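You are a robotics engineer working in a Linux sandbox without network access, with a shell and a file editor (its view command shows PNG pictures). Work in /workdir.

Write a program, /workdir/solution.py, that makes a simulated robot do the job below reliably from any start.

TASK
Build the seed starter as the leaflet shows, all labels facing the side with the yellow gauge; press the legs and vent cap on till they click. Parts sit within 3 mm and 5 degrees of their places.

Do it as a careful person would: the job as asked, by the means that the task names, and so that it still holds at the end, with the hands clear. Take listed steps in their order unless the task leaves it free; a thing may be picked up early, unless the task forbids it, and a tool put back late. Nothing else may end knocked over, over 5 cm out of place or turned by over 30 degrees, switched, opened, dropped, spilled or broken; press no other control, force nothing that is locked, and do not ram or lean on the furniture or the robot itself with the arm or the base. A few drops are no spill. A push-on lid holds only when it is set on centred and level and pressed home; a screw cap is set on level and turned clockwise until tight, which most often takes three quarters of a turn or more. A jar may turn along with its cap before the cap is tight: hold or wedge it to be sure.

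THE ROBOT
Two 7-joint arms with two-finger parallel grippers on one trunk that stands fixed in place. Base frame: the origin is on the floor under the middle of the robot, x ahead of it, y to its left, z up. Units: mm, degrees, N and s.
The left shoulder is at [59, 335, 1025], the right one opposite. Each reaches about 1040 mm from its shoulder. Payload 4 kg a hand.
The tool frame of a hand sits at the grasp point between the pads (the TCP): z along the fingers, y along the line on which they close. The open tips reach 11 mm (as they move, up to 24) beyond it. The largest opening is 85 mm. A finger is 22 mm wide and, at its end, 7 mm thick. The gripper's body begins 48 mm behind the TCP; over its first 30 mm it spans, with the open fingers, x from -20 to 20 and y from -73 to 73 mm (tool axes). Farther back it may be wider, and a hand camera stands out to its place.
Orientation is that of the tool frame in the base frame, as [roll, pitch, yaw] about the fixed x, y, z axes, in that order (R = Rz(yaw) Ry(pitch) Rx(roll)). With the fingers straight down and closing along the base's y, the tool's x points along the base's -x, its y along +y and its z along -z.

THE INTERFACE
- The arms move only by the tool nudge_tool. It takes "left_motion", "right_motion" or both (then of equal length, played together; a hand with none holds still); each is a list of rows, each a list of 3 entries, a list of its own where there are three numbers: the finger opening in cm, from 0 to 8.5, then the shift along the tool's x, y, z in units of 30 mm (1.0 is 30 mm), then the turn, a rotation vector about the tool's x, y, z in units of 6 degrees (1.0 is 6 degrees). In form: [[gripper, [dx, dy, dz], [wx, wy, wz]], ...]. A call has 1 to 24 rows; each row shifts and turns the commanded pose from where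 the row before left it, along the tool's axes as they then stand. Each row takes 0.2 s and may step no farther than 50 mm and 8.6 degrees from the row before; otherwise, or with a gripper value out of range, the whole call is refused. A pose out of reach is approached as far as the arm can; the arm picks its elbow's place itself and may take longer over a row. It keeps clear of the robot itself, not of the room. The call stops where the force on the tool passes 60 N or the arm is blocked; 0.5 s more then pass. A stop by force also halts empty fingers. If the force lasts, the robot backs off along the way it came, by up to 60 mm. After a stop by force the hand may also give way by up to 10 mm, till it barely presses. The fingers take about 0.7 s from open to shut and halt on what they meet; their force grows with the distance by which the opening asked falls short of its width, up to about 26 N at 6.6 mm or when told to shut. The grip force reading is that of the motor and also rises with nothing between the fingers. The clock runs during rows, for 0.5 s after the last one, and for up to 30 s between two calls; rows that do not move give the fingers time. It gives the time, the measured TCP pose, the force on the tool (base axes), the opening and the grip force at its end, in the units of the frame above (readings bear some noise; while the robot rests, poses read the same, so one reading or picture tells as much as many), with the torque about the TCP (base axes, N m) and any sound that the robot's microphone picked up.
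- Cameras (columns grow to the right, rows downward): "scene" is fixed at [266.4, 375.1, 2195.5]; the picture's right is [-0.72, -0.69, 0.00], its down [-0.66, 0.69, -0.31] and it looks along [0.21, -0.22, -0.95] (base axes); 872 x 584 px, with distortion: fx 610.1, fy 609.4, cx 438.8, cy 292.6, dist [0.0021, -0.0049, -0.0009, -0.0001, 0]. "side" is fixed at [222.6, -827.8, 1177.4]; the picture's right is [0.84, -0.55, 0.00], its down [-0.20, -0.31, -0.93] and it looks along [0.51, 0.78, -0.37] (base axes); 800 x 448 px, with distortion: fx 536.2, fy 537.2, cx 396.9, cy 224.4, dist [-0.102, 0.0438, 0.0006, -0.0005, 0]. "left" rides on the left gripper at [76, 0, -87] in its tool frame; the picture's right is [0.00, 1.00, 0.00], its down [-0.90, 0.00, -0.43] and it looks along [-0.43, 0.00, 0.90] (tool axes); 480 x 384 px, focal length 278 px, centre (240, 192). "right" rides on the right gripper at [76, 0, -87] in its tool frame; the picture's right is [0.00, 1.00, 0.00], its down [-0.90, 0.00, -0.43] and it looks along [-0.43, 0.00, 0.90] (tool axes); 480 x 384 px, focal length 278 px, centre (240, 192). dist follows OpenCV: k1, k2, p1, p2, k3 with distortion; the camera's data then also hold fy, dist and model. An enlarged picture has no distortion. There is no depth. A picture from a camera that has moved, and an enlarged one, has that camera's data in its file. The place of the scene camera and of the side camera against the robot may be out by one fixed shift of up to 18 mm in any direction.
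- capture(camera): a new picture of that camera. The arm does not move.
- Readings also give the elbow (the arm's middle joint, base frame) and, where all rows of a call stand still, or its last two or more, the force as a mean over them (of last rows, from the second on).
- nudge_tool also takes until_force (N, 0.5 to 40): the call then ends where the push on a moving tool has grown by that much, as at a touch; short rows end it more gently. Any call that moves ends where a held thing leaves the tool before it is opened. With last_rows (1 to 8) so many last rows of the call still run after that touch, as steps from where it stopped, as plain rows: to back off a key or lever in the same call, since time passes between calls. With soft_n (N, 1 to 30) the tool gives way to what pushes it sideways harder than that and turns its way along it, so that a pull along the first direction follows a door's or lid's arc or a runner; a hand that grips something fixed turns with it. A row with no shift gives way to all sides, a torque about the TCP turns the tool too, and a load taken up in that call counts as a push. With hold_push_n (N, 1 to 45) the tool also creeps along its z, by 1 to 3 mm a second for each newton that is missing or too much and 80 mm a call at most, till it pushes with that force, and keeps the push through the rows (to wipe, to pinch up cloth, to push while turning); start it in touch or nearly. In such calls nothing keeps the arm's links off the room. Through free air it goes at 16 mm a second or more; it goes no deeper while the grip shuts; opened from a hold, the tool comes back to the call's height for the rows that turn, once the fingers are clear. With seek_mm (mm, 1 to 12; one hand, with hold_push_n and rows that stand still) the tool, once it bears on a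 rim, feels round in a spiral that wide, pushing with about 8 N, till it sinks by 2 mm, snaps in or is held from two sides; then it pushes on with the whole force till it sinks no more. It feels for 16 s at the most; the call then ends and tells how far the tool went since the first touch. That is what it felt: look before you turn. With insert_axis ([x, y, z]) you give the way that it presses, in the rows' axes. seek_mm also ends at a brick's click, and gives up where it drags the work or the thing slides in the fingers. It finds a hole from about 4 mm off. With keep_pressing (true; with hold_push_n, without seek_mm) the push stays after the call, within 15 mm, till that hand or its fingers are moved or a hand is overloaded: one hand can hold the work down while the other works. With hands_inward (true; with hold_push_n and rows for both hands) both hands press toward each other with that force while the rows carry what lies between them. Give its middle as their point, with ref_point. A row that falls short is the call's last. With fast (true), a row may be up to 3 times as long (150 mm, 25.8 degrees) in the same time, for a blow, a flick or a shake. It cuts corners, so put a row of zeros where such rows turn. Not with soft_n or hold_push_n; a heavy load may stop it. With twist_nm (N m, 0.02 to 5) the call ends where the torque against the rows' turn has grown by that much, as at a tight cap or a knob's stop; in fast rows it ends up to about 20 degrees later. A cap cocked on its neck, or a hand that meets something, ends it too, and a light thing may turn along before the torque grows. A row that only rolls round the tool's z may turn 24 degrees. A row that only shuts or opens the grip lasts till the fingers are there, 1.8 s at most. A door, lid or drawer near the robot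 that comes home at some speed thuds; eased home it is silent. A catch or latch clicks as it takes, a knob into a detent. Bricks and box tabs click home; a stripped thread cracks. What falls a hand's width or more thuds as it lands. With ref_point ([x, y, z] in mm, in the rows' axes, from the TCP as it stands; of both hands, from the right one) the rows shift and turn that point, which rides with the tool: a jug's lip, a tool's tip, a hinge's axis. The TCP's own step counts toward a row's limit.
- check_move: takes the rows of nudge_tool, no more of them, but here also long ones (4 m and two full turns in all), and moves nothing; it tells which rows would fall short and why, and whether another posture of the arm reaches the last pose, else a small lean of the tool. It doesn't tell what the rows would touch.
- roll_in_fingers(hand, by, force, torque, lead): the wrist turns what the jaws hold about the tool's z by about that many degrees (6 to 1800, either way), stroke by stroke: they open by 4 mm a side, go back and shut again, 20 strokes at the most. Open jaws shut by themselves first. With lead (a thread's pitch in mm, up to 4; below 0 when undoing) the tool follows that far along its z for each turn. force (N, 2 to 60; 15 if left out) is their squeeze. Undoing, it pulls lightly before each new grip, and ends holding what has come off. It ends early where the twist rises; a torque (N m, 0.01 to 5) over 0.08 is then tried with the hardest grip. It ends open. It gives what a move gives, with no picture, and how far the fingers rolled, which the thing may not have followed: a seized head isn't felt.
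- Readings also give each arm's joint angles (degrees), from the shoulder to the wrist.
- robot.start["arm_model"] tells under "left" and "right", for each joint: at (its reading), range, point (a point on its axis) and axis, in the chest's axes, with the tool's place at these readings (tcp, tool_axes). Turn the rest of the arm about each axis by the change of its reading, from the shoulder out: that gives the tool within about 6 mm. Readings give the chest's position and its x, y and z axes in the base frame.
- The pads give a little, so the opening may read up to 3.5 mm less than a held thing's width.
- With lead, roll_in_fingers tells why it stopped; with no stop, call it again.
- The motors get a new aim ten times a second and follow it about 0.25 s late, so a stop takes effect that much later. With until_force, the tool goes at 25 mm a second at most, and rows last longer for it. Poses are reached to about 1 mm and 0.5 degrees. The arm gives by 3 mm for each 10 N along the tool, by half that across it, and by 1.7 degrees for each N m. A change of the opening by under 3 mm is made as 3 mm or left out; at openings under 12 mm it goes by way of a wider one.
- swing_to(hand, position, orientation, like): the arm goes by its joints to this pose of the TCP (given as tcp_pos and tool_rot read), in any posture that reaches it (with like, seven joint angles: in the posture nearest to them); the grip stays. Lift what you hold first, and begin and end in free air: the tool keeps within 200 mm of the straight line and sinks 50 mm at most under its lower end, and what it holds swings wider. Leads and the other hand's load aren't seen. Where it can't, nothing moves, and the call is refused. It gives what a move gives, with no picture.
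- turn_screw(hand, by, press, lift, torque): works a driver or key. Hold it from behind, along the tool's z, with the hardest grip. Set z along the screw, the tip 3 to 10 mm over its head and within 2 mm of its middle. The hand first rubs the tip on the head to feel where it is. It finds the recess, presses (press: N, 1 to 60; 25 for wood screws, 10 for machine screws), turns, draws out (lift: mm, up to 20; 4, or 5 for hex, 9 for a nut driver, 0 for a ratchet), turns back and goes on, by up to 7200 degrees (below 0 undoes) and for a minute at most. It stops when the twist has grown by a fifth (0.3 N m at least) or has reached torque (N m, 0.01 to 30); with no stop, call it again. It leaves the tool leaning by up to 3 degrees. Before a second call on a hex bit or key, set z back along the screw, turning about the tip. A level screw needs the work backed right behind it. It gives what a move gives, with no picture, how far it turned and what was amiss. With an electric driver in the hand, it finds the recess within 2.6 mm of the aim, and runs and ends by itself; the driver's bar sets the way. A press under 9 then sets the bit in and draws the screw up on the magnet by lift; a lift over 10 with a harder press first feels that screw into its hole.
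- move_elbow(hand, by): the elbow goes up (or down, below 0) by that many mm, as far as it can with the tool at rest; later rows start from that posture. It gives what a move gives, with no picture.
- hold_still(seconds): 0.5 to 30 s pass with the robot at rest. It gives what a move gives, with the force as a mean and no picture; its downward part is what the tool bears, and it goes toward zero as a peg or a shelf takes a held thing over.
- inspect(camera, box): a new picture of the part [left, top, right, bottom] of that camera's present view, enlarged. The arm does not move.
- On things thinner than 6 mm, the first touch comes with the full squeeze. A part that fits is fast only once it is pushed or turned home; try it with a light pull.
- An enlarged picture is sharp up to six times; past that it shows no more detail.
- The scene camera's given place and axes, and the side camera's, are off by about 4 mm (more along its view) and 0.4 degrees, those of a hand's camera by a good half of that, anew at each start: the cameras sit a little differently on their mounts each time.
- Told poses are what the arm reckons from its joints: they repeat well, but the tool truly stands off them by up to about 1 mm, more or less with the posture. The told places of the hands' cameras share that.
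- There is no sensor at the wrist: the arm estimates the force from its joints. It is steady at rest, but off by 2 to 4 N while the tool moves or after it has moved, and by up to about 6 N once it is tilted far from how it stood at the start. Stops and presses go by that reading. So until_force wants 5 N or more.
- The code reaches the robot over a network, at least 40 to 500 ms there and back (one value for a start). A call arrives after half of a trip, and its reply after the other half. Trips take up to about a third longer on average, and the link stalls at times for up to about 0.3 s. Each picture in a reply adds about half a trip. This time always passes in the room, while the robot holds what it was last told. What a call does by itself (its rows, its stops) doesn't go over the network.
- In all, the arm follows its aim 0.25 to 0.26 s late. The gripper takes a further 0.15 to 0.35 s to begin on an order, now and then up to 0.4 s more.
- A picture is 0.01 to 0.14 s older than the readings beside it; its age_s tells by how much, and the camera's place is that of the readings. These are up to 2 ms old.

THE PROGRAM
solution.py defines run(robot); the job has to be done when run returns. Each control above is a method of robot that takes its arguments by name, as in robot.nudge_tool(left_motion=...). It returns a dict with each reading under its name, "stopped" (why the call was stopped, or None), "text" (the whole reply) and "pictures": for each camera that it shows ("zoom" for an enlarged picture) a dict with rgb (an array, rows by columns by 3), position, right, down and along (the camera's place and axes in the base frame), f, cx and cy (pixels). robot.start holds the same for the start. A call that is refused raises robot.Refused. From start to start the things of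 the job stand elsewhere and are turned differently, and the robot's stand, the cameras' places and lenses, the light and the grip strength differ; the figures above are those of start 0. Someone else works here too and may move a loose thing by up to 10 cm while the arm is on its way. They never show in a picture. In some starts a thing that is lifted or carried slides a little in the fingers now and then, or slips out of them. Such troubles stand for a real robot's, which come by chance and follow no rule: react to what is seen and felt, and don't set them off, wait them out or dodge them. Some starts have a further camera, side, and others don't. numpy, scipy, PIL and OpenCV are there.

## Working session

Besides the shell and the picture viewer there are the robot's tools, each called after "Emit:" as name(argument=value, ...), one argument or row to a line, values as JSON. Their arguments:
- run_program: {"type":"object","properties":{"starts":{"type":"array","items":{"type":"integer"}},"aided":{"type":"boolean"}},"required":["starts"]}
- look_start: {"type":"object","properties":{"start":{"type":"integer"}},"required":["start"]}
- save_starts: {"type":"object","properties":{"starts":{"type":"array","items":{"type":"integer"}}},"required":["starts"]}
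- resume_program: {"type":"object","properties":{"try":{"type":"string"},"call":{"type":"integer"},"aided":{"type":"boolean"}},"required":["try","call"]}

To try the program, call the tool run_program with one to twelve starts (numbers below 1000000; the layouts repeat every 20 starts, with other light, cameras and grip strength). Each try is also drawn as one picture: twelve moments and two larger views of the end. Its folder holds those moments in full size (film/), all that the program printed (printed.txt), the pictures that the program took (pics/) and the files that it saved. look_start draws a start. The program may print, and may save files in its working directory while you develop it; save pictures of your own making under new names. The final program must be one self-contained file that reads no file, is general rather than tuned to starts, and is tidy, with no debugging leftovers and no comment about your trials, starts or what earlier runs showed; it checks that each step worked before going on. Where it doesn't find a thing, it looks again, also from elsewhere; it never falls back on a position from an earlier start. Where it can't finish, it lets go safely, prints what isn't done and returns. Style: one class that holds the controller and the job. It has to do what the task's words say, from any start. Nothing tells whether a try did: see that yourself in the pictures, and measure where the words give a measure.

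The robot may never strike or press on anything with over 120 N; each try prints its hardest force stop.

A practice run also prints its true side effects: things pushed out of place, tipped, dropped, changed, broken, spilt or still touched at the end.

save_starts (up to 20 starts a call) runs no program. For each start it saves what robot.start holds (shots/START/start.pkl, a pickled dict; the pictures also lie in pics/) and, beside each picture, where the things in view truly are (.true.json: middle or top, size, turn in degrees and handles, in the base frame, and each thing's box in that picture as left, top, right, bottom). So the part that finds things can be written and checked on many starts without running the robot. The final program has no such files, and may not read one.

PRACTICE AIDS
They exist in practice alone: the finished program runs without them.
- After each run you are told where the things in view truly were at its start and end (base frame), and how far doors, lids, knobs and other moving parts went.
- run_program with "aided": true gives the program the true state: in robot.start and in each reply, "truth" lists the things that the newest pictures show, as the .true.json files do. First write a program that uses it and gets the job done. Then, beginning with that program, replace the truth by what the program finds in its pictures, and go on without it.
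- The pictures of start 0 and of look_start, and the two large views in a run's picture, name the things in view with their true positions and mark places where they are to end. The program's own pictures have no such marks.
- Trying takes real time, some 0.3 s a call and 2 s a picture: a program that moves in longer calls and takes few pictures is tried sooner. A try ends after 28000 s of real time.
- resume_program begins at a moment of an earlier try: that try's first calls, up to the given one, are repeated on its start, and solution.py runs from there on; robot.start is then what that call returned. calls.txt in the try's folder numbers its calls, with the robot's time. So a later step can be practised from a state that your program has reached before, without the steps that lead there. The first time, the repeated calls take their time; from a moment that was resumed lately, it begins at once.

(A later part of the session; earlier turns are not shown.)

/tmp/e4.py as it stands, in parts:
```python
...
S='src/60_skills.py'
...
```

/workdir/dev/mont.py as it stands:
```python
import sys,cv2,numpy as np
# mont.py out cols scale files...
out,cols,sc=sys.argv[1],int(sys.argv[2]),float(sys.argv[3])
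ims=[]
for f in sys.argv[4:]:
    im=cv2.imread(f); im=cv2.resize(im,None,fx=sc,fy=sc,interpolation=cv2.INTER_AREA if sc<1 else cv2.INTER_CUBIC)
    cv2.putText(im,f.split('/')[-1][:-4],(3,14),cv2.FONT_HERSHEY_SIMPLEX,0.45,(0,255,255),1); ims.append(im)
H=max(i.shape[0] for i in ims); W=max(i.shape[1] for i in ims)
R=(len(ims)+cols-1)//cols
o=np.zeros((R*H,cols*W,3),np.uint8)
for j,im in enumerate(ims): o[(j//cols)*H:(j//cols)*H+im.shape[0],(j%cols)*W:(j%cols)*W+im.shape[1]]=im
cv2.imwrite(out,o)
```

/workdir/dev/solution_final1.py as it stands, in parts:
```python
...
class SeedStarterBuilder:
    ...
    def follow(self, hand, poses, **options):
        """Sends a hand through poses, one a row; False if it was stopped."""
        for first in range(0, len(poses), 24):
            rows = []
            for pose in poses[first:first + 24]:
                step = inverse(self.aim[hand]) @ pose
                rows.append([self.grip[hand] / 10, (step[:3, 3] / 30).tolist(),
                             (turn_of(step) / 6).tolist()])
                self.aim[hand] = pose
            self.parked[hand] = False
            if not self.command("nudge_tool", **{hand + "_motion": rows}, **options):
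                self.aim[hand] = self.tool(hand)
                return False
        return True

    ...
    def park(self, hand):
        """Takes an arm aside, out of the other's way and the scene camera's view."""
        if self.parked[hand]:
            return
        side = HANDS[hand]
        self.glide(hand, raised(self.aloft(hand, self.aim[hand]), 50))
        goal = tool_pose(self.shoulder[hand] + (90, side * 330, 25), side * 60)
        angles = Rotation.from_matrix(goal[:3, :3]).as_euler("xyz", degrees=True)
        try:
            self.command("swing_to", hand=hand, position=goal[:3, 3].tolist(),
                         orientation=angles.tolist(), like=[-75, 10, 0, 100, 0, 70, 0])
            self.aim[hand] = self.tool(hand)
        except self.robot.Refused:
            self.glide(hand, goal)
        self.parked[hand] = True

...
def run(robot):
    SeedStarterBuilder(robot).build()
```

```bash
cd /workdir && python - <<'E'
import glob,subprocess
def pics(st):
    fs=sorted(glob.glob(f'runs/030_start{st}/pics/*.png'))[4:]
    calls=[l.split() for l in open(f'runs/030_start{st}/calls.txt')]
    s=''.join({'nudge_tool':'.','swing_to':'S','capture':'C','inspect':'i'}[c[3]] for c in calls)
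    idx=[i for i,c in enumerate(s) if c in 'Ci']
    assert len(idx)==len(fs),(len(idx),len(fs))
    return s,dict(zip(idx,fs))
def seq(st,pat,before=0):
    s,m=pics(st); a=s.index(pat)
    return [m[i] for i in range(a-before,a+len(pat)) if i in m]
A=seq(63,'i..........i.i..i.i')+seq(63,'i..........i.i.i.S')[:4]+seq(66,'i..........i.i.i.i.S')+seq(66,'C..........i.i.i.i..S........Ci')[:6]
subprocess.run(['python','dev/mont.py','/tmp/a.png','5','0.55']+A); print(A)
B=seq(70,'i..........i.i..i.i')+seq(75,'i.......i.....S...i..i.i.i.i')[:5]+seq(75,'i..........i.i..i.i')+seq(77,'i...........i.i.i.i')
subprocess.run(['python','dev/mont.py','/tmp/b.png','5','0.55']+B); print(B)
C=seq(76,'i.........ii....ii....ii....ii....ii....ii......i.......i.......ii')
subprocess.run(['python','dev/mont.py','/tmp/c.png','5','0.55']+C); print(C)
E
```

```text
['runs/030_start63/pics/112_zoom.png', 'runs/030_start63/pics/124_zoom.png', 'runs/030_start63/pics/127_zoom.png', 'runs/030_start63/pics/130_zoom.png', 'runs/030_start63/pics/133_zoom.png', 'runs/030_start63/pics/519_zoom.png', 'runs/030_start63/pics/530_zoom.png', 'runs/030_start63/pics/532_zoom.png', 'runs/030_start63/pics/535_zoom.png', 'runs/030_start66/pics/390_zoom.png', 'runs/030_start66/pics/402_zoom.png', 'runs/030_start66/pics/404_zoom.png', 'runs/030_start66/pics/406_zoom.png', 'runs/030_start66/pics/408_zoom.png', 'runs/030_start66/pics/541_left.png', 'runs/030_start66/pics/553_zoom.png', 'runs/030_start66/pics/555_zoom.png', 'runs/030_start66/pics/557_zoom.png', 'runs/030_start66/pics/559_zoom.png', 'runs/030_start66/pics/572_left.png']
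['runs/030_start70/pics/354_zoom.png', 'runs/030_start70/pics/366_zoom.png', 'runs/030_start70/pics/368_zoom.png', 'runs/030_start70/pics/371_zoom.png', 'runs/030_start70/pics/373_zoom.png', 'runs/030_start75/pics/165_zoom.png', 'runs/030_start75/pics/174_zoom.png', 'runs/030_start75/pics/185_zoom.png', 'runs/030_start75/pics/188_zoom.png', 'runs/030_start75/pics/191_zoom.png', 'runs/030_start75/pics/325_zoom.png', 'runs/030_start75/pics/336_zoom.png', 'runs/030_start75/pics/338_zoom.png', 'runs/030_start75/pics/341_zoom.png', 'runs/030_start75/pics/344_zoom.png', 'runs/030_start77/pics/278_zoom.png', 'runs/030_start77/pics/291_zoom.png', 'runs/030_start77/pics/293_zoom.png', 'runs/030_start77/pics/295_zoom.png', 'runs/030_start77/pics/297_zoom.png']
['runs/030_start76/pics/420_zoom.png', 'runs/030_start76/pics/430_zoom.png', 'runs/030_start76/pics/431_zoom.png', 'runs/030_start76/pics/437_zoom.png', 'runs/030_start76/pics/438_zoom.png', 'runs/030_start76/pics/443_zoom.png', 'runs/030_start76/pics/444_zoom.png', 'runs/030_start76/pics/449_zoom.png', 'runs/030_start76/pics/450_zoom.png', 'runs/030_start76/pics/455_zoom.png', 'runs/030_start76/pics/456_zoom.png', 'runs/030_start76/pics/462_zoom.png', 'runs/030_start76/pics/463_zoom.png', 'runs/030_start76/pics/470_zoom.png', 'runs/030_start76/pics/478_zoom.png', 'runs/030_start76/pics/487_zoom.png', 'runs/030_start76/pics/488_zoom.png']
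```

View /tmp/a.png

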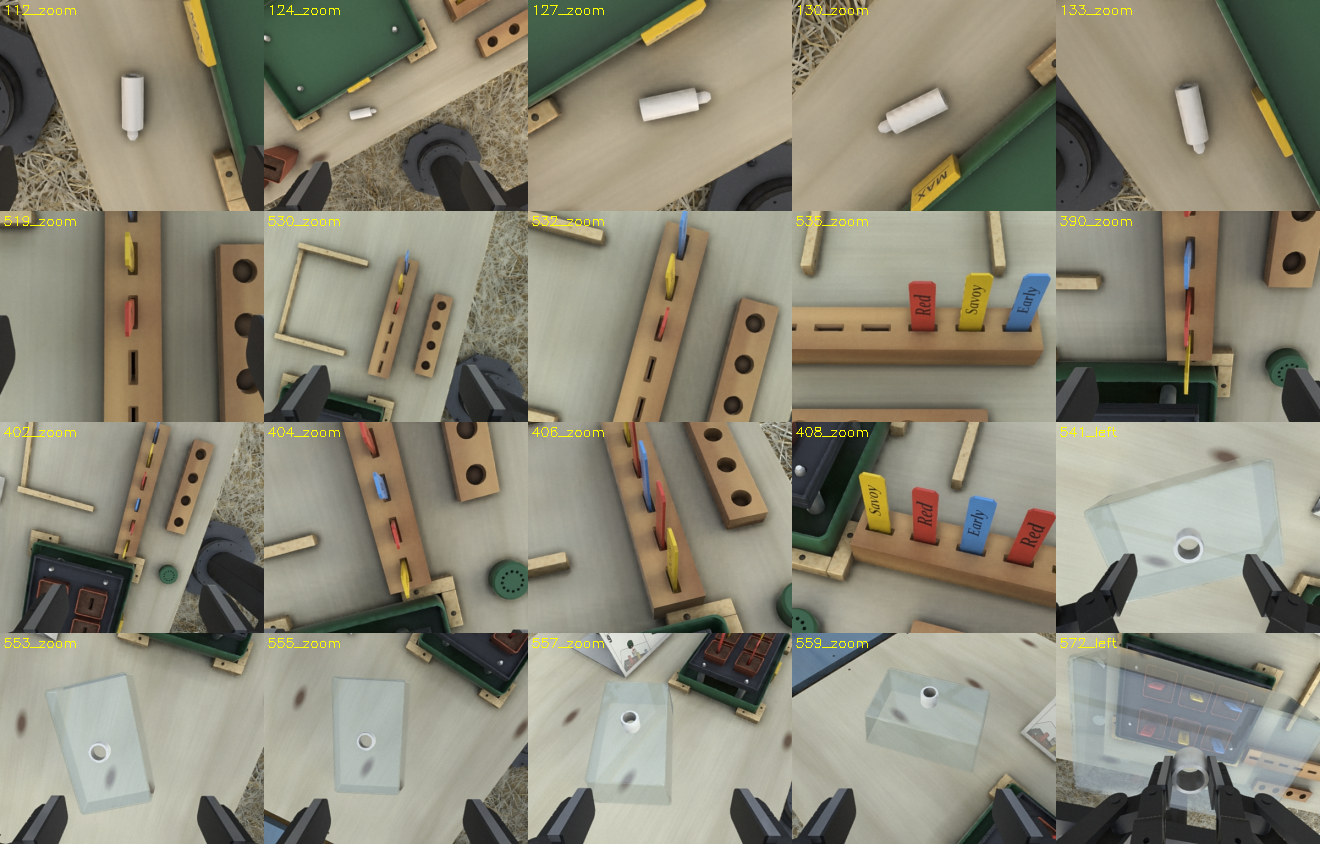

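View /tmp/b.png

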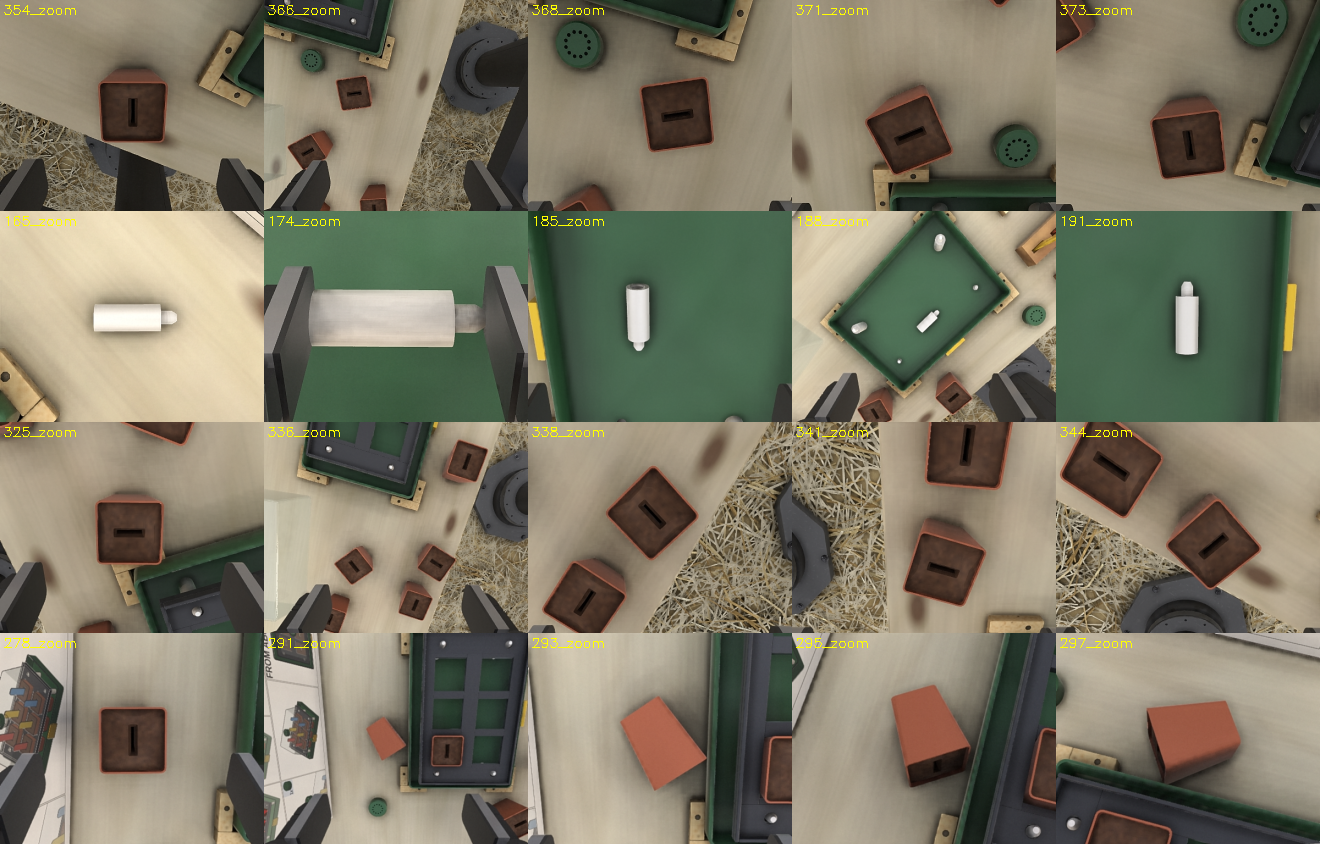

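View /tmp/c.png

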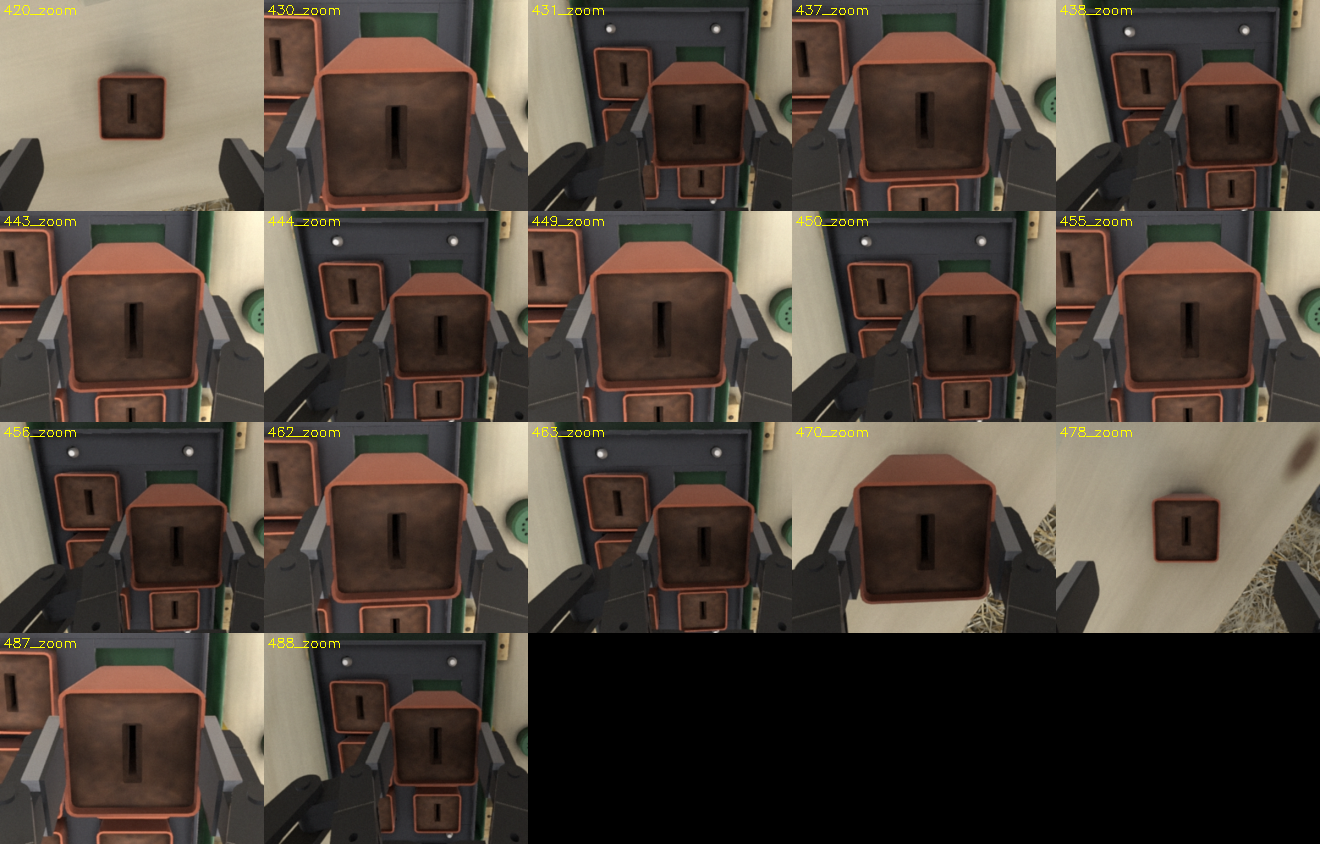

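```bash
cd /workdir && cmp solution.py dev/solution_final1.py && cmp solution.py runs/030_start60/solution.py && echo same
```

```text
same
```

Emit:
run_program(
  starts=[64,65,67,68,71,74,78,79,123403,500010,777716,999997],
  aided=false,
)

```text
start 64: the program ran to its end; ended at 1112 s after 535 calls; force stops 0; side effects: none; picture: runs/031_start64/film.png
truly, at the start (base frame, mm): pot deck middle [703.0, -221.0, 760.0], turned 103.0 degrees; sown pot middle [448.0, 363.0, 770.0], turned -171.0 degrees; sown pot middle [588.0, 356.0, 770.0], turned -9.0 degrees; sown pot middle [457.0, 89.0, 770.0], turned 2.0 degrees; sown pot middle [471.0, 527.0, 770.0], turned -15.0 degrees; sown pot middle [492.0, 450.0, 770.0], turned -170.0 degrees; sown pot middle [599.0, 667.0, 770.0], turned -3.0 degrees; red pot label middle [527.0, -227.0, 786.0], turned -95.0 degrees; yellow pot label middle [536.0, -113.0, 786.0], turned -95.0 degrees; blue pot label middle [530.0, -189.0, 786.0], turned -95.0 degrees; red pot label middle [533.0, -151.0, 786.0], turned -95.0 degrees; yellow pot label middle [524.0, -265.0, 786.0], turned -95.0 degrees; blue pot label middle [521.0, -302.0, 786.0], turned -95.0 degrees; humidity dome middle [717.0, 397.0, 794.0], turned -86.0 degrees; deck leg middle [815.0, -18.0, 748.0], turned -25.0 degrees; deck leg middle [498.0, -381.0, 748.0], turned 95.0 degrees
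truly, at the end (base frame, mm): pot deck middle [616.0, 121.0, 791.0], turned -90.0 degrees; sown pot middle [652.0, 60.0, 774.0], turned 90.0 degrees; sown pot middle [652.0, 180.0, 774.0], turned -90.0 degrees; sown pot middle [652.0, 120.0, 774.0], turned -90.0 degrees; sown pot middle [580.0, 121.0, 774.0], turned -90.0 degrees; sown pot middle [580.0, 181.0, 774.0], turned 90.0 degrees; sown pot middle [580.0, 61.0, 774.0], turned -90.0 degrees; red pot label middle [580.0, 182.0, 812.0], turned -90.0 degrees; yellow pot label middle [652.0, 119.0, 812.0], turned -90.0 degrees; blue pot label middle [651.0, 59.0, 812.0], turned -90.0 degrees; red pot label middle [652.0, 180.0, 812.0], turned -89.0 degrees; yellow pot label middle [580.0, 121.0, 812.0], turned -90.0 degrees; blue pot label middle [579.0, 61.0, 812.0], turned -90.0 degrees; humidity dome middle [618.0, 119.0, 845.0], turned -90.0 degrees; deck leg middle [666.0, 18.0, 769.0], turned 56.0 degrees; deck leg middle [566.0, 222.0, 769.0], turned -1.0 degrees

start 65: the program ran to its end; ended at 1006 s after 513 calls; force stops 0; side effects: none; picture: runs/031_start65/film.png
truly, at the start (base frame, mm): pot deck middle [682.0, -401.0, 759.0], turned -112.0 degrees; sown pot middle [443.0, 415.0, 770.0], turned -162.0 degrees; sown pot middle [420.0, 186.0, 770.0], turned 24.0 degrees; sown pot middle [408.0, 72.0, 770.0], turned 90.0 degrees; sown pot middle [642.0, 489.0, 770.0], turned 11.0 degrees; sown pot middle [415.0, 282.0, 770.0], turned -64.0 degrees; sown pot middle [509.0, 211.0, 770.0], turned -55.0 degrees; red pot label middle [477.0, -317.0, 786.0], turned -88.0 degrees; yellow pot label middle [473.0, -203.0, 786.0], turned -88.0 degrees; blue pot label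 middle [476.0, -279.0, 786.0], turned -88.0 degrees; red pot label middle [474.0, -241.0, 786.0], turned -88.0 degrees; yellow pot label middle [479.0, -355.0, 786.0], turned -88.0 degrees; blue pot label middle [480.0, -393.0, 786.0], turned -88.0 degrees; humidity dome middle [645.0, 282.0, 794.0], turned -90.0 degrees; deck leg middle [453.0, -527.0, 748.0], turned -44.0 degrees; deck leg middle [389.0, -213.0, 748.0], turned 19.0 degrees
truly, at the end (base frame, mm): pot deck middle [565.0, -30.0, 791.0], turned -90.0 degrees; sown pot middle [530.0, -30.0, 774.0], turned 90.0 degrees; sown pot middle [602.0, -30.0, 774.0], turned -90.0 degrees; sown pot middle [602.0, 30.0, 774.0], turned 90.0 degrees; sown pot middle [529.0, -90.0, 774.0], turned -90.0 degrees; sown pot middle [530.0, 30.0, 774.0], turned -90.0 degrees; sown pot middle [602.0, -91.0, 774.0], turned -90.0 degrees; red pot label middle [530.0, 31.0, 812.0], turned -91.0 degrees; yellow pot label middle [602.0, -30.0, 812.0], turned -90.0 degrees; blue pot label middle [602.0, -90.0, 812.0], turned -90.0 degrees; red pot label middle [602.0, 31.0, 812.0], turned -90.0 degrees; yellow pot label middle [530.0, -29.0, 812.0], turned -90.0 degrees; blue pot label middle [529.0, -90.0, 812.0], turned -90.0 degrees; humidity dome middle [566.0, -30.0, 845.0], turned -90.0 degrees; deck leg middle [516.0, -132.0, 769.0], turned -120.0 degrees; deck leg middle [616.0, -132.0, 769.0], turned -2.0 degrees

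start 67: the program ran to its end; ended at 1196 s after 551 calls; force stops 0; side effects: none; picture: runs/031_start67/film.png
truly, at the start (base frame, mm): pot deck middle [727.0, -307.0, 759.0], turned -92.0 degrees; sown pot middle [444.0, 375.0, 770.0], turned 144.0 degrees; sown pot middle [492.0, 279.0, 770.0], turned -110.0 degrees; sown pot middle [655.0, 270.0, 770.0], turned -82.0 degrees; sown pot middle [539.0, 408.0, 770.0], turned 139.0 degrees; sown pot middle [487.0, 599.0, 770.0], turned -23.0 degrees; sown pot middle [778.0, 186.0, 770.0], turned 109.0 degrees; red pot label middle [575.0, -251.0, 786.0], turned -84.0 degrees; yellow pot label middle [563.0, -138.0, 786.0], turned -84.0 degrees; blue pot label middle [571.0, -214.0, 786.0], turned -84.0 degrees; red pot label middle [567.0, -176.0, 786.0], turned -84.0 degrees; yellow pot label middle [579.0, -289.0, 786.0], turned -84.0 degrees; blue pot label middle [582.0, -327.0, 786.0], turned -84.0 degrees; humidity dome middle [673.0, 491.0, 794.0], turned -86.0 degrees; deck leg middle [457.0, 145.0, 748.0], turned 72.0 degrees; deck leg middle [457.0, 65.0, 748.0], turned 46.0 degrees
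truly, at the end (base frame, mm): pot deck middle [617.0, 72.0, 791.0], turned -90.0 degrees; sown pot middle [581.0, 132.0, 774.0], turned 90.0 degrees; sown pot middle [652.0, 11.0, 774.0], turned 90.0 degrees; sown pot middle [652.0, 131.0, 774.0], turned -90.0 degrees; sown pot middle [580.0, 72.0, 774.0], turned 90.0 degrees; sown pot middle [580.0, 12.0, 774.0], turned -90.0 degrees; sown pot middle [652.0, 72.0, 774.0], turned 90.0 degrees; red pot label middle [581.0, 133.0, 812.0], turned -90.0 degrees; yellow pot label middle [653.0, 72.0, 812.0], turned -90.0 degrees; blue pot label middle [652.0, 12.0, 812.0], turned -90.0 degrees; red pot label middle [652.0, 131.0, 812.0], turned -90.0 degrees; yellow pot label middle [580.0, 72.0, 812.0], turned -91.0 degrees; blue pot label middle [581.0, 12.0, 812.0], turned -90.0 degrees; humidity dome middle [618.0, 71.0, 845.0], turned 90.0 degrees; deck leg middle [666.0, 173.0, 769.0], turned 44.0 degrees; deck leg middle [666.0, -31.0, 769.0], turned 90.0 degrees

start 68: the program ran to its end; ended at 1144 s after 563 calls; force stops 0; side effects: none; picture: runs/031_start68/film.png
truly, at the start (base frame, mm): pot deck middle [721.0, -329.0, 759.0], turned 104.0 degrees; sown pot middle [430.0, 541.0, 770.0], turned -156.0 degrees; sown pot middle [644.0, 277.0, 770.0], turned -155.0 degrees; sown pot middle [471.0, 280.0, 770.0], turned 167.0 degrees; sown pot middle [733.0, 294.0, 770.0], turned -32.0 degrees; sown pot middle [452.0, 409.0, 770.0], turned -12.0 degrees; sown pot middle [737.0, 162.0, 770.0], turned 72.0 degrees; red pot label middle [496.0, -261.0, 786.0], turned -90.0 degrees; yellow pot label middle [496.0, -147.0, 786.0], turned -90.0 degrees; blue pot label middle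 [496.0, -223.0, 786.0], turned -90.0 degrees; red pot label middle [496.0, -185.0, 786.0], turned -90.0 degrees; yellow pot label middle [496.0, -299.0, 786.0], turned -90.0 degrees; blue pot label middle [496.0, -337.0, 786.0], turned -90.0 degrees; humidity dome middle [614.0, 497.0, 794.0], turned -106.0 degrees; deck leg middle [408.0, 123.0, 748.0], turned 164.0 degrees; deck leg middle [538.0, -278.0, 748.0], turned 56.0 degrees
truly, at the end (base frame, mm): pot deck middle [566.0, 69.0, 791.0], turned -90.0 degrees; sown pot middle [530.0, 9.0, 774.0], turned 90.0 degrees; sown pot middle [602.0, 69.0, 774.0], turned 90.0 degrees; sown pot middle [602.0, 9.0, 774.0], turned 90.0 degrees; sown pot middle [530.0, 129.0, 774.0], turned -90.0 degrees; sown pot middle [530.0, 69.0, 774.0], turned -90.0 degrees; sown pot middle [602.0, 129.0, 774.0], turned 90.0 degrees; red pot label middle [531.0, 128.0, 812.0], turned -90.0 degrees; yellow pot label middle [603.0, 69.0, 812.0], turned -90.0 degrees; blue pot label middle [602.0, 9.0, 812.0], turned -90.0 degrees; red pot label middle [602.0, 130.0, 812.0], turned -90.0 degrees; yellow pot label middle [530.0, 69.0, 812.0], turned -90.0 degrees; blue pot label middle [531.0, 9.0, 812.0], turned -90.0 degrees; humidity dome middle [568.0, 69.0, 845.0], turned -90.0 degrees; deck leg middle [616.0, -32.0, 769.0], turned 0.0 degrees; deck leg middle [516.0, 172.0, 769.0], turned -78.0 degrees

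start 71: the program ran to its end; ended at 1274 s after 588 calls; force stops 0; side effects: none; picture: runs/031_start71/film.png
truly, at the start (base frame, mm): pot deck middle [748.0, -326.0, 760.0], turned 44.0 degrees; sown pot middle [480.0, 583.0, 770.0], turned -85.0 degrees; sown pot middle [543.0, 378.0, 770.0], turned 174.0 degrees; sown pot middle [492.0, 488.0, 770.0], turned -131.0 degrees; sown pot middle [628.0, 552.0, 770.0], turned -99.0 degrees; sown pot middle [475.0, 266.0, 770.0], turned 83.0 degrees; sown pot middle [546.0, 283.0, 770.0], turned -85.0 degrees; red pot label middle [546.0, -261.0, 786.0], turned -90.0 degrees; yellow pot label middle [546.0, -147.0, 786.0], turned -90.0 degrees; blue pot label middle [546.0, -223.0, 786.0], turned -90.0 degrees; red pot label middle [546.0, -185.0, 786.0], turned -90.0 degrees; yellow pot label middle [546.0, -299.0, 786.0], turned -90.0 degrees; blue pot label middle [546.0, -337.0, 786.0], turned -90.0 degrees; humidity dome middle [712.0, 366.0, 794.0], turned -80.0 degrees; deck leg middle [451.0, -339.0, 748.0], turned 110.0 degrees; deck leg middle [494.0, -338.0, 748.0], turned -92.0 degrees
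truly, at the end (base frame, mm): pot deck middle [617.0, 69.0, 791.0], turned 90.0 degrees; sown pot middle [580.0, 9.0, 774.0], turned 90.0 degrees; sown pot middle [652.0, 8.0, 774.0], turned 90.0 degrees; sown pot middle [580.0, 128.0, 774.0], turned 90.0 degrees; sown pot middle [580.0, 68.0, 774.0], turned 90.0 degrees; sown pot middle [652.0, 68.0, 774.0], turned 90.0 degrees; sown pot middle [652.0, 128.0, 774.0], turned -90.0 degrees; red pot label middle [580.0, 128.0, 812.0], turned -90.0 degrees; yellow pot label middle [653.0, 67.0, 812.0], turned -90.0 degrees; blue pot label middle [653.0, 9.0, 812.0], turned -90.0 degrees; red pot label middle [652.0, 128.0, 812.0], turned -90.0 degrees; yellow pot label middle [580.0, 68.0, 812.0], turned -90.0 degrees; blue pot label middle [581.0, 8.0, 812.0], turned -90.0 degrees; humidity dome middle [618.0, 70.0, 845.0], turned -90.0 degrees; deck leg middle [666.0, 171.0, 769.0], turned -88.0 degrees; deck leg middle [565.0, -33.0, 769.0], turned -19.0 degrees

start 74: the program ran to its end; ended at 3291 s after 1331 calls; force stops 0; side effects: starter leg1 on the floor; picture: runs/031_start74/film.png
truly, at the start (base frame, mm): pot deck middle [773.0, -480.0, 760.0], turned -77.0 degrees; sown pot middle [580.0, 378.0, 770.0], turned 83.0 degrees; sown pot middle [497.0, 33.0, 770.0], turned 42.0 degrees; sown pot middle [520.0, 132.0, 770.0], turned -179.0 degrees; sown pot middle [598.0, 126.0, 770.0], turned -162.0 degrees; sown pot middle [559.0, 218.0, 770.0], turned -110.0 degrees; sown pot middle [833.0, 66.0, 770.0], turned -125.0 degrees; red pot label middle [603.0, -438.0, 786.0], turned -93.0 degrees; yellow pot label middle [610.0, -324.0, 786.0], turned -93.0 degrees;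 blue pot label middle [605.0, -400.0, 786.0], turned -93.0 degrees; red pot label middle [608.0, -362.0, 786.0], turned -93.0 degrees; yellow pot label middle [601.0, -476.0, 786.0], turned -93.0 degrees; blue pot label middle [599.0, -513.0, 786.0], turned -93.0 degrees; humidity dome middle [779.0, 275.0, 794.0], turned -53.0 degrees; deck leg middle [813.0, -63.0, 748.0], turned -160.0 degrees; deck leg middle [500.0, -236.0, 748.0], turned 4.0 degrees
truly, at the end (base frame, mm): pot deck middle [773.0, -480.0, 760.0], turned -77.0 degrees; sown pot middle [580.0, 378.0, 770.0], turned 83.0 degrees; sown pot middle [497.0, 33.0, 770.0], turned 42.0 degrees; sown pot middle [520.0, 132.0, 770.0], turned -179.0 degrees; sown pot middle [598.0, 126.0, 770.0], turned -162.0 degrees; sown pot middle [559.0, 218.0, 770.0], turned -110.0 degrees; sown pot middle [833.0, 66.0, 770.0], turned -125.0 degrees; red pot label middle [603.0, -438.0, 786.0], turned -93.0 degrees; yellow pot label middle [610.0, -324.0, 786.0], turned -93.0 degrees; blue pot label middle [605.0, -400.0, 786.0], turned -93.0 degrees; red pot label middle [608.0, -362.0, 786.0], turned -93.0 degrees; yellow pot label middle [601.0, -476.0, 786.0], turned -93.0 degrees; blue pot label middle [599.0, -513.0, 786.0], turned -93.0 degrees; humidity dome middle [779.0, 275.0, 794.0], turned -53.0 degrees; deck leg middle [717.0, 21.0, 769.0], turned -30.0 degrees; deck leg middle [288.0, -252.0, 8.0], turned 93.0 degrees
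Failed in gripping the leg. Not in place: leg, deck, pot, pot, pot, pot, pot, pot, red label, yellow label, blue label, red label, yellow label, blue label, dome, cap.

start 78: the program ran to its end; ended at 1111 s after 559 calls; force stops 0; side effects: none; picture: runs/031_start78/film.png
truly, at the start (base frame, mm): pot deck middle [664.0, -333.0, 760.0], turned -102.0 degrees; sown pot middle [403.0, 539.0, 770.0], turned -72.0 degrees; sown pot middle [404.0, 406.0, 770.0], turned -92.0 degrees; sown pot middle [740.0, 151.0, 770.0], turned -32.0 degrees; sown pot middle [490.0, 488.0, 770.0], turned 104.0 degrees; sown pot middle [506.0, 310.0, 770.0], turned 178.0 degrees; sown pot middle [714.0, 68.0, 770.0], turned 86.0 degrees; red pot label middle [507.0, -314.0, 786.0], turned -87.0 degrees; yellow pot label middle [501.0, -200.0, 786.0], turned -87.0 degrees; blue pot label middle [505.0, -276.0, 786.0], turned -87.0 degrees; red pot label middle [503.0, -238.0, 786.0], turned -87.0 degrees; yellow pot label middle [509.0, -351.0, 786.0], turned -87.0 degrees; blue pot label middle [511.0, -389.0, 786.0], turned -87.0 degrees; humidity dome middle [768.0, 357.0, 794.0], turned -87.0 degrees; deck leg middle [442.0, -249.0, 748.0], turned 5.0 degrees; deck leg middle [373.0, -277.0, 748.0], turned 76.0 degrees
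truly, at the end (base frame, mm): pot deck middle [566.0, 69.0, 791.0], turned -89.0 degrees; sown pot middle [529.0, 8.0, 774.0], turned 91.0 degrees; sown pot middle [528.0, 128.0, 774.0], turned 91.0 degrees; sown pot middle [601.0, 68.0, 774.0], turned -90.0 degrees; sown pot middle [529.0, 68.0, 774.0], turned -89.0 degrees; sown pot middle [602.0, 9.0, 774.0], turned 90.0 degrees; sown pot middle [600.0, 128.0, 774.0], turned 91.0 degrees; red pot label middle [528.0, 129.0, 812.0], turned -89.0 degrees; yellow pot label middle [600.0, 67.0, 812.0], turned -90.0 degrees; blue pot label middle [601.0, 10.0, 812.0], turned -90.0 degrees; red pot label middle [599.0, 129.0, 812.0], turned -90.0 degrees; yellow pot label middle [529.0, 68.0, 812.0], turned -89.0 degrees; blue pot label middle [529.0, 8.0, 812.0], turned -88.0 degrees; humidity dome middle [566.0, 70.0, 845.0], turned -89.0 degrees; deck leg middle [516.0, -33.0, 769.0], turned -15.0 degrees; deck leg middle [516.0, 171.0, 769.0], turned -11.0 degrees

start 79: the program ran to its end; ended at 1151 s after 550 calls; force stops 0; side effects: none; picture: runs/031_start79/film.png
truly, at the start (base frame, mm): pot deck middle [816.0, -246.0, 760.0], turned -97.0 degrees; sown pot middle [624.0, 444.0, 770.0], turned -126.0 degrees; sown pot middle [544.0, 569.0, 770.0], turned -120.0 degrees; sown pot middle [557.0, -25.0, 770.0], turned -157.0 degrees; sown pot middle [669.0, 321.0, 770.0], turned -53.0 degrees; sown pot middle [550.0, 254.0, 770.0], turned 77.0 degrees; sown pot middle [717.0, 587.0, 770.0], turned 13.0 degrees; red pot label middle [672.0, -239.0, 786.0], turned -93.0 degrees; yellow pot label middle [677.0, -125.0, 786.0], turned -93.0 degrees; blue pot label middle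 [674.0, -201.0, 786.0], turned -93.0 degrees; red pot label middle [676.0, -163.0, 786.0], turned -93.0 degrees; yellow pot label middle [671.0, -277.0, 786.0], turned -93.0 degrees; blue pot label middle [669.0, -315.0, 786.0], turned -93.0 degrees; humidity dome middle [812.0, 371.0, 794.0], turned 88.0 degrees; deck leg middle [742.0, -447.0, 748.0], turned 169.0 degrees; deck leg middle [554.0, -97.0, 748.0], turned -139.0 degrees
truly, at the end (base frame, mm): pot deck middle [715.0, 68.0, 791.0], turned -90.0 degrees; sown pot middle [678.0, 129.0, 774.0], turned 90.0 degrees; sown pot middle [678.0, 69.0, 774.0], turned 90.0 degrees; sown pot middle [750.0, 69.0, 774.0], turned 90.0 degrees; sown pot middle [750.0, 129.0, 774.0], turned -90.0 degrees; sown pot middle [750.0, 9.0, 774.0], turned 90.0 degrees; sown pot middle [678.0, 9.0, 774.0], turned -90.0 degrees; red pot label middle [679.0, 130.0, 812.0], turned -90.0 degrees; yellow pot label middle [750.0, 68.0, 812.0], turned -90.0 degrees; blue pot label middle [750.0, 9.0, 812.0], turned -90.0 degrees; red pot label middle [750.0, 128.0, 812.0], turned -91.0 degrees; yellow pot label middle [679.0, 68.0, 812.0], turned -90.0 degrees; blue pot label middle [678.0, 9.0, 812.0], turned -90.0 degrees; humidity dome middle [716.0, 68.0, 845.0], turned 90.0 degrees; deck leg middle [765.0, -33.0, 769.0], turned -31.0 degrees; deck leg middle [665.0, 171.0, 769.0], turned 179.0 degrees

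start 123403: the program ran to its end; ended at 1103 s after 578 calls; force stops 0; side effects: none; picture: runs/031_start123403/film.png
truly, at the start (base frame, mm): pot deck middle [759.0, -267.0, 760.0], turned 79.0 degrees; sown pot middle [576.0, 563.0, 770.0], turned -131.0 degrees; sown pot middle [520.0, 278.0, 770.0], turned 39.0 degrees; sown pot middle [861.0, 199.0, 770.0], turned 106.0 degrees; sown pot middle [673.0, 280.0, 770.0], turned -126.0 degrees; sown pot middle [682.0, 384.0, 770.0], turned -70.0 degrees; sown pot middle [512.0, 365.0, 770.0], turned 67.0 degrees; red pot label middle [596.0, -261.0, 786.0], turned -90.0 degrees; yellow pot label middle [596.0, -147.0, 786.0], turned -90.0 degrees; blue pot label middle [596.0, -223.0, 786.0], turned -90.0 degrees; red pot label middle [596.0, -185.0, 786.0], turned -90.0 degrees; yellow pot label middle [596.0, -299.0, 786.0], turned -90.0 degrees; blue pot label middle [596.0, -337.0, 786.0], turned -90.0 degrees; humidity dome middle [871.0, 411.0, 794.0], turned -106.0 degrees; deck leg middle [681.0, -428.0, 748.0], turned -177.0 degrees; deck leg middle [504.0, 28.0, 748.0], turned -108.0 degrees
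truly, at the end (base frame, mm): pot deck middle [666.0, 69.0, 791.0], turned 90.0 degrees; sown pot middle [630.0, 69.0, 774.0], turned 90.0 degrees; sown pot middle [701.0, 69.0, 774.0], turned -90.0 degrees; sown pot middle [630.0, 9.0, 774.0], turned 90.0 degrees; sown pot middle [701.0, 129.0, 774.0], turned 90.0 degrees; sown pot middle [702.0, 9.0, 774.0], turned -90.0 degrees; sown pot middle [630.0, 129.0, 774.0], turned -90.0 degrees; red pot label middle [629.0, 129.0, 812.0], turned -89.0 degrees; yellow pot label middle [702.0, 69.0, 812.0], turned -90.0 degrees; blue pot label middle [702.0, 9.0, 812.0], turned -90.0 degrees; red pot label middle [701.0, 129.0, 812.0], turned -90.0 degrees; yellow pot label middle [629.0, 68.0, 812.0], turned -90.0 degrees; blue pot label middle [630.0, 9.0, 812.0], turned -90.0 degrees; humidity dome middle [666.0, 69.0, 845.0], turned -90.0 degrees; deck leg middle [616.0, -33.0, 769.0], turned -121.0 degrees; deck leg middle [716.0, 171.0, 769.0], turned -1.0 degrees

start 500010: the program ran to its end; ended at 1169 s after 529 calls; force stops 0; side effects: none; picture: runs/031_start500010/film.png
truly, at the start (base frame, mm): pot deck middle [751.0, -347.0, 756.0], turned -25.0 degrees; sown pot middle [410.0, 427.0, 770.0], turned -72.0 degrees; sown pot middle [547.0, 345.0, 770.0], turned -137.0 degrees; sown pot middle [396.0, 81.0, 770.0], turned 173.0 degrees; sown pot middle [526.0, 496.0, 770.0], turned 57.0 degrees; sown pot middle [421.0, 225.0, 770.0], turned 25.0 degrees; sown pot middle [512.0, 217.0, 770.0], turned -93.0 degrees; red pot label middle [497.0, -357.0, 786.0], turned -88.0 degrees; yellow pot label middle [492.0, -244.0, 786.0], turned -88.0 degrees; blue pot label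 middle [495.0, -320.0, 786.0], turned -88.0 degrees; red pot label middle [494.0, -282.0, 786.0], turned -88.0 degrees; yellow pot label middle [498.0, -395.0, 786.0], turned -88.0 degrees; blue pot label middle [500.0, -433.0, 786.0], turned -88.0 degrees; humidity dome middle [731.0, 382.0, 794.0], turned -171.0 degrees; deck leg middle [403.0, 9.0, 748.0], turned -75.0 degrees; deck leg middle [475.0, -163.0, 748.0], turned -145.0 degrees
truly, at the end (base frame, mm): pot deck middle [566.0, 21.0, 791.0], turned 90.0 degrees; sown pot middle [530.0, 21.0, 774.0], turned -90.0 degrees; sown pot middle [530.0, 81.0, 774.0], turned 90.0 degrees; sown pot middle [602.0, 20.0, 774.0], turned 90.0 degrees; sown pot middle [530.0, -39.0, 774.0], turned -90.0 degrees; sown pot middle [602.0, -40.0, 774.0], turned -90.0 degrees; sown pot middle [602.0, 80.0, 774.0], turned -90.0 degrees; red pot label middle [530.0, 81.0, 812.0], turned -90.0 degrees; yellow pot label middle [603.0, 20.0, 812.0], turned -90.0 degrees; blue pot label middle [602.0, -40.0, 812.0], turned -90.0 degrees; red pot label middle [602.0, 81.0, 812.0], turned -90.0 degrees; yellow pot label middle [530.0, 20.0, 812.0], turned -90.0 degrees; blue pot label middle [530.0, -39.0, 812.0], turned -90.0 degrees; humidity dome middle [567.0, 21.0, 845.0], turned -91.0 degrees; deck leg middle [616.0, 123.0, 769.0], turned 1.0 degrees; deck leg middle [516.0, -81.0, 769.0], turned 16.0 degrees

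start 777716: the program ran to its end; ended at 952 s after 526 calls; force stops 0; side effects: none; picture: runs/031_start777716/film.png
truly, at the start (base frame, mm): pot deck middle [826.0, -341.0, 760.0], turned -81.0 degrees; sown pot middle [657.0, 401.0, 770.0], turned 17.0 degrees; sown pot middle [575.0, 344.0, 770.0], turned 169.0 degrees; sown pot middle [565.0, 257.0, 770.0], turned 136.0 degrees; sown pot middle [642.0, 507.0, 770.0], turned -13.0 degrees; sown pot middle [552.0, 442.0, 770.0], turned -30.0 degrees; sown pot middle [661.0, 280.0, 770.0], turned 106.0 degrees; red pot label middle [650.0, -231.0, 786.0], turned -96.0 degrees; yellow pot label middle [662.0, -118.0, 786.0], turned -96.0 degrees; blue pot label middle [654.0, -193.0, 786.0], turned -96.0 degrees; red pot label middle [658.0, -155.0, 786.0], turned -96.0 degrees; yellow pot label middle [646.0, -269.0, 786.0], turned -96.0 degrees; blue pot label middle [642.0, -307.0, 786.0], turned -96.0 degrees; humidity dome middle [803.0, 419.0, 794.0], turned -90.0 degrees; deck leg middle [554.0, -65.0, 748.0], turned 15.0 degrees; deck leg middle [546.0, -1.0, 748.0], turned 89.0 degrees
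truly, at the end (base frame, mm): pot deck middle [714.0, 70.0, 791.0], turned -90.0 degrees; sown pot middle [679.0, 69.0, 774.0], turned -90.0 degrees; sown pot middle [679.0, 129.0, 774.0], turned 90.0 degrees; sown pot middle [751.0, 69.0, 774.0], turned 90.0 degrees; sown pot middle [751.0, 9.0, 774.0], turned -90.0 degrees; sown pot middle [679.0, 9.0, 774.0], turned -90.0 degrees; sown pot middle [751.0, 129.0, 774.0], turned 90.0 degrees; red pot label middle [679.0, 130.0, 812.0], turned -90.0 degrees; yellow pot label middle [751.0, 70.0, 812.0], turned -90.0 degrees; blue pot label middle [751.0, 9.0, 812.0], turned -90.0 degrees; red pot label middle [751.0, 130.0, 812.0], turned -90.0 degrees; yellow pot label middle [679.0, 68.0, 812.0], turned -90.0 degrees; blue pot label middle [678.0, 8.0, 812.0], turned -90.0 degrees; humidity dome middle [715.0, 69.0, 845.0], turned -90.0 degrees; deck leg middle [765.0, 171.0, 769.0], turned 0.0 degrees; deck leg middle [765.0, -33.0, 769.0], turned 1.0 degrees

start 999997: the program ran to its end; ended at 1071 s after 531 calls; force stops 0; side effects: none; picture: runs/031_start999997/film.png
truly, at the start (base frame, mm): pot deck middle [616.0, -300.0, 760.0], turned -78.0 degrees; sown pot middle [525.0, 521.0, 770.0], turned 95.0 degrees; sown pot middle [419.0, 299.0, 770.0], turned -150.0 degrees; sown pot middle [351.0, 107.0, 770.0], turned 101.0 degrees; sown pot middle [577.0, 239.0, 770.0], turned -80.0 degrees; sown pot middle [409.0, 215.0, 770.0], turned -149.0 degrees; sown pot middle [715.0, 62.0, 770.0], turned 92.0 degrees; red pot label middle [458.0, -321.0, 786.0], turned -84.0 degrees; yellow pot label middle [445.0, -208.0, 786.0], turned -84.0 degrees; blue pot label middle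 [454.0, -284.0, 786.0], turned -84.0 degrees; red pot label middle [449.0, -246.0, 786.0], turned -84.0 degrees; yellow pot label middle [462.0, -359.0, 786.0], turned -84.0 degrees; blue pot label middle [466.0, -397.0, 786.0], turned -84.0 degrees; humidity dome middle [698.0, 428.0, 794.0], turned -173.0 degrees; deck leg middle [366.0, -427.0, 748.0], turned -131.0 degrees; deck leg middle [665.0, -61.0, 748.0], turned 60.0 degrees
truly, at the end (base frame, mm): pot deck middle [516.0, 20.0, 791.0], turned 90.0 degrees; sown pot middle [480.0, -41.0, 774.0], turned -90.0 degrees; sown pot middle [480.0, 19.0, 774.0], turned 90.0 degrees; sown pot middle [552.0, -41.0, 774.0], turned 90.0 degrees; sown pot middle [552.0, 79.0, 774.0], turned -90.0 degrees; sown pot middle [480.0, 79.0, 774.0], turned -90.0 degrees; sown pot middle [552.0, 19.0, 774.0], turned 90.0 degrees; red pot label middle [479.0, 79.0, 812.0], turned -90.0 degrees; yellow pot label middle [552.0, 20.0, 812.0], turned -90.0 degrees; blue pot label middle [552.0, -40.0, 812.0], turned -90.0 degrees; red pot label middle [552.0, 80.0, 812.0], turned -90.0 degrees; yellow pot label middle [480.0, 20.0, 812.0], turned -90.0 degrees; blue pot label middle [480.0, -40.0, 812.0], turned -90.0 degrees; humidity dome middle [517.0, 19.0, 845.0], turned 90.0 degrees; deck leg middle [466.0, -83.0, 769.0], turned -119.0 degrees; deck leg middle [566.0, 121.0, 769.0], turned 1.0 degrees
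```

```bash
cd /workdir && cat > dev/timeline.py <<'E'
import sys,glob
def load(d):
    calls=[l.split() for l in open(d+'/calls.txt')]
    s=''.join({'nudge_tool':'.','swing_to':'S','capture':'C','inspect':'i'}.get(c[3],'?') for c in calls)
    fs=sorted(glob.glob(d+'/pics/*.png'),key=lambda f:int(f.split('/')[-1].split('_')[0]))
    fs=[f for f in fs if '/000_' not in f]
    idx=[i+1 for i,c in enumerate(s) if c in 'Ci']
    return s,dict(zip(idx,fs)),calls
if __name__=='__main__':
    for d in sys.argv[1:]:
        s,m,_=load(d); print('==',d,len(s))
        for i in range(0,len(s),100): print(i+1,s[i:i+100])
E
python dev/timeline.py runs/031_start74; python - <<'E'
import sys,subprocess; sys.path.insert(0,'/workdir/dev')
from timeline import load
s,m,c=load('/workdir/runs/031_start74')
ks=[k for k in m if k>43][:40]
print([(k,m[k].split('/')[-1][:-4]) for k in ks])
subprocess.run(['python','/workdir/dev/mont.py','/tmp/a.png','8','0.4']+[m[k] for k in ks])
E
```

```text
== runs/031_start74 1331
1 .S.SC...C.C.C.C..C.S...C.C.C..C.C.SiCiiii.i.S....i...........i.SCiiii.i.i..i.S..i..i..i........SCiii
101 i..i.i.i..i..i.i.i..i..i.........SCiiii.i.i.i..i..i.i.i..i.i..i.i..i..i.i.i.i.i.i.i.i.i.i.i.i.i.i.i.
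201 i.i.i.S...i.i.i..i..i..i.i.i..i.S..i.......i........S.ii...............i.SCiiii...i..i..i..i..i.i..i
301 ..i.i..i.i..i.i.i.i.i.i.i.i.i.i..i..i.........SCiiii.i.i.i.i..i..i.i.i..i.S..i.i.i..i.S..i.i.i.S...i
401 .i.i.i.i.i.i.i..i..i.S...i.i.i..i.i.i.S...i..i..i..i.i.i.S...i.......i.....SCiiii.i..i.i.i..i..i.i.i
501 ..i..S.i..i.i.i.i.i.i..i..i..i.i.i..i.i.i.i..i.S..i..i.i..i..i.i..S..i...........i........S.ii......
601 .....i.SCiiii.i..i..i.i..i..i.S.i.i.i.i.i.i.i..i.i...i.i.i..i..i..i.i.i..i.i.i.i.i.........i.......S
701 ...i........i.........S..ii..........i.i.SCiiii..i.i..i.S..i..i..i........SCiiii..i.i.i.i..i..i.....
801 ...SCiiii.i.i.i.i..i..i.........SCiiii.i.i.i..i..i.i.i..i.i..i.i..i.i.i.i.i.i.i..i.i.i.i.i.i..i.i.i.
901 .i.S..i..i..i.i.i.i.SCiiii..i.i.i..i..i.i.......SCiiii..i..i.i.i.i.i.i.i..i.S..i.i..i..i..i.i.i.i..i
1001 .i.i.i.i.i.i.S...i..i..S....i..i...S...i.i.SCiiii.i.i..i.S.i..i...i.........SCiiii..i.i.i..i..i.i.i.
1101 .i..i.i..i..i.i.i.i.i.i.i.i..i..i..i.i.i.i.i.i.i.SCiiii.i.i..i.S..i..i..i.i.i.i...i.i.i..i.i..i.....
1201 .....SCiiii..i.i.i..i..i.i.i..i..i.i.i..i..i..i.i.i.S...i.i.i.i.i..i.i.i.i..S...i.i.i.i.i.i..i..i.SC
1301 iiii...i..i..i.i..i..i........S
[(50, '068_zoom'), (62, '083_zoom'), (65, '087_scene'), (66, '088_zoom'), (67, '089_zoom'), (68, '090_zoom'), (69, '091_zoom'), (71, '094_zoom'), (73, '096_zoom'), (76, '100_zoom'), (81, '106_zoom'), (84, '110_zoom'), (87, '113_zoom'), (97, '125_scene'), (98, '126_zoom'), (99, '127_zoom'), (100, '128_zoom'), (101, '129_zoom'), (104, '132_zoom'), (106, '135_zoom'), (108, '137_zoom'), (111, '141_zoom'), (114, '144_zoom'), (116, '146_zoom'), (118, '149_zoom'), (121, '152_zoom'), (124, '156_zoom'), (135, '168_scene'), (136, '169_zoom'), (137, '170_zoom'), (138, '171_zoom'), (139, '172_zoom'), (141, '174_zoom'),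 (143, '176_zoom'), (145, '179_zoom'), (148, '182_zoom'), (151, '185_zoom'), (153, '188_zoom'), (155, '190_zoom'), (158, '193_zoom')]
```

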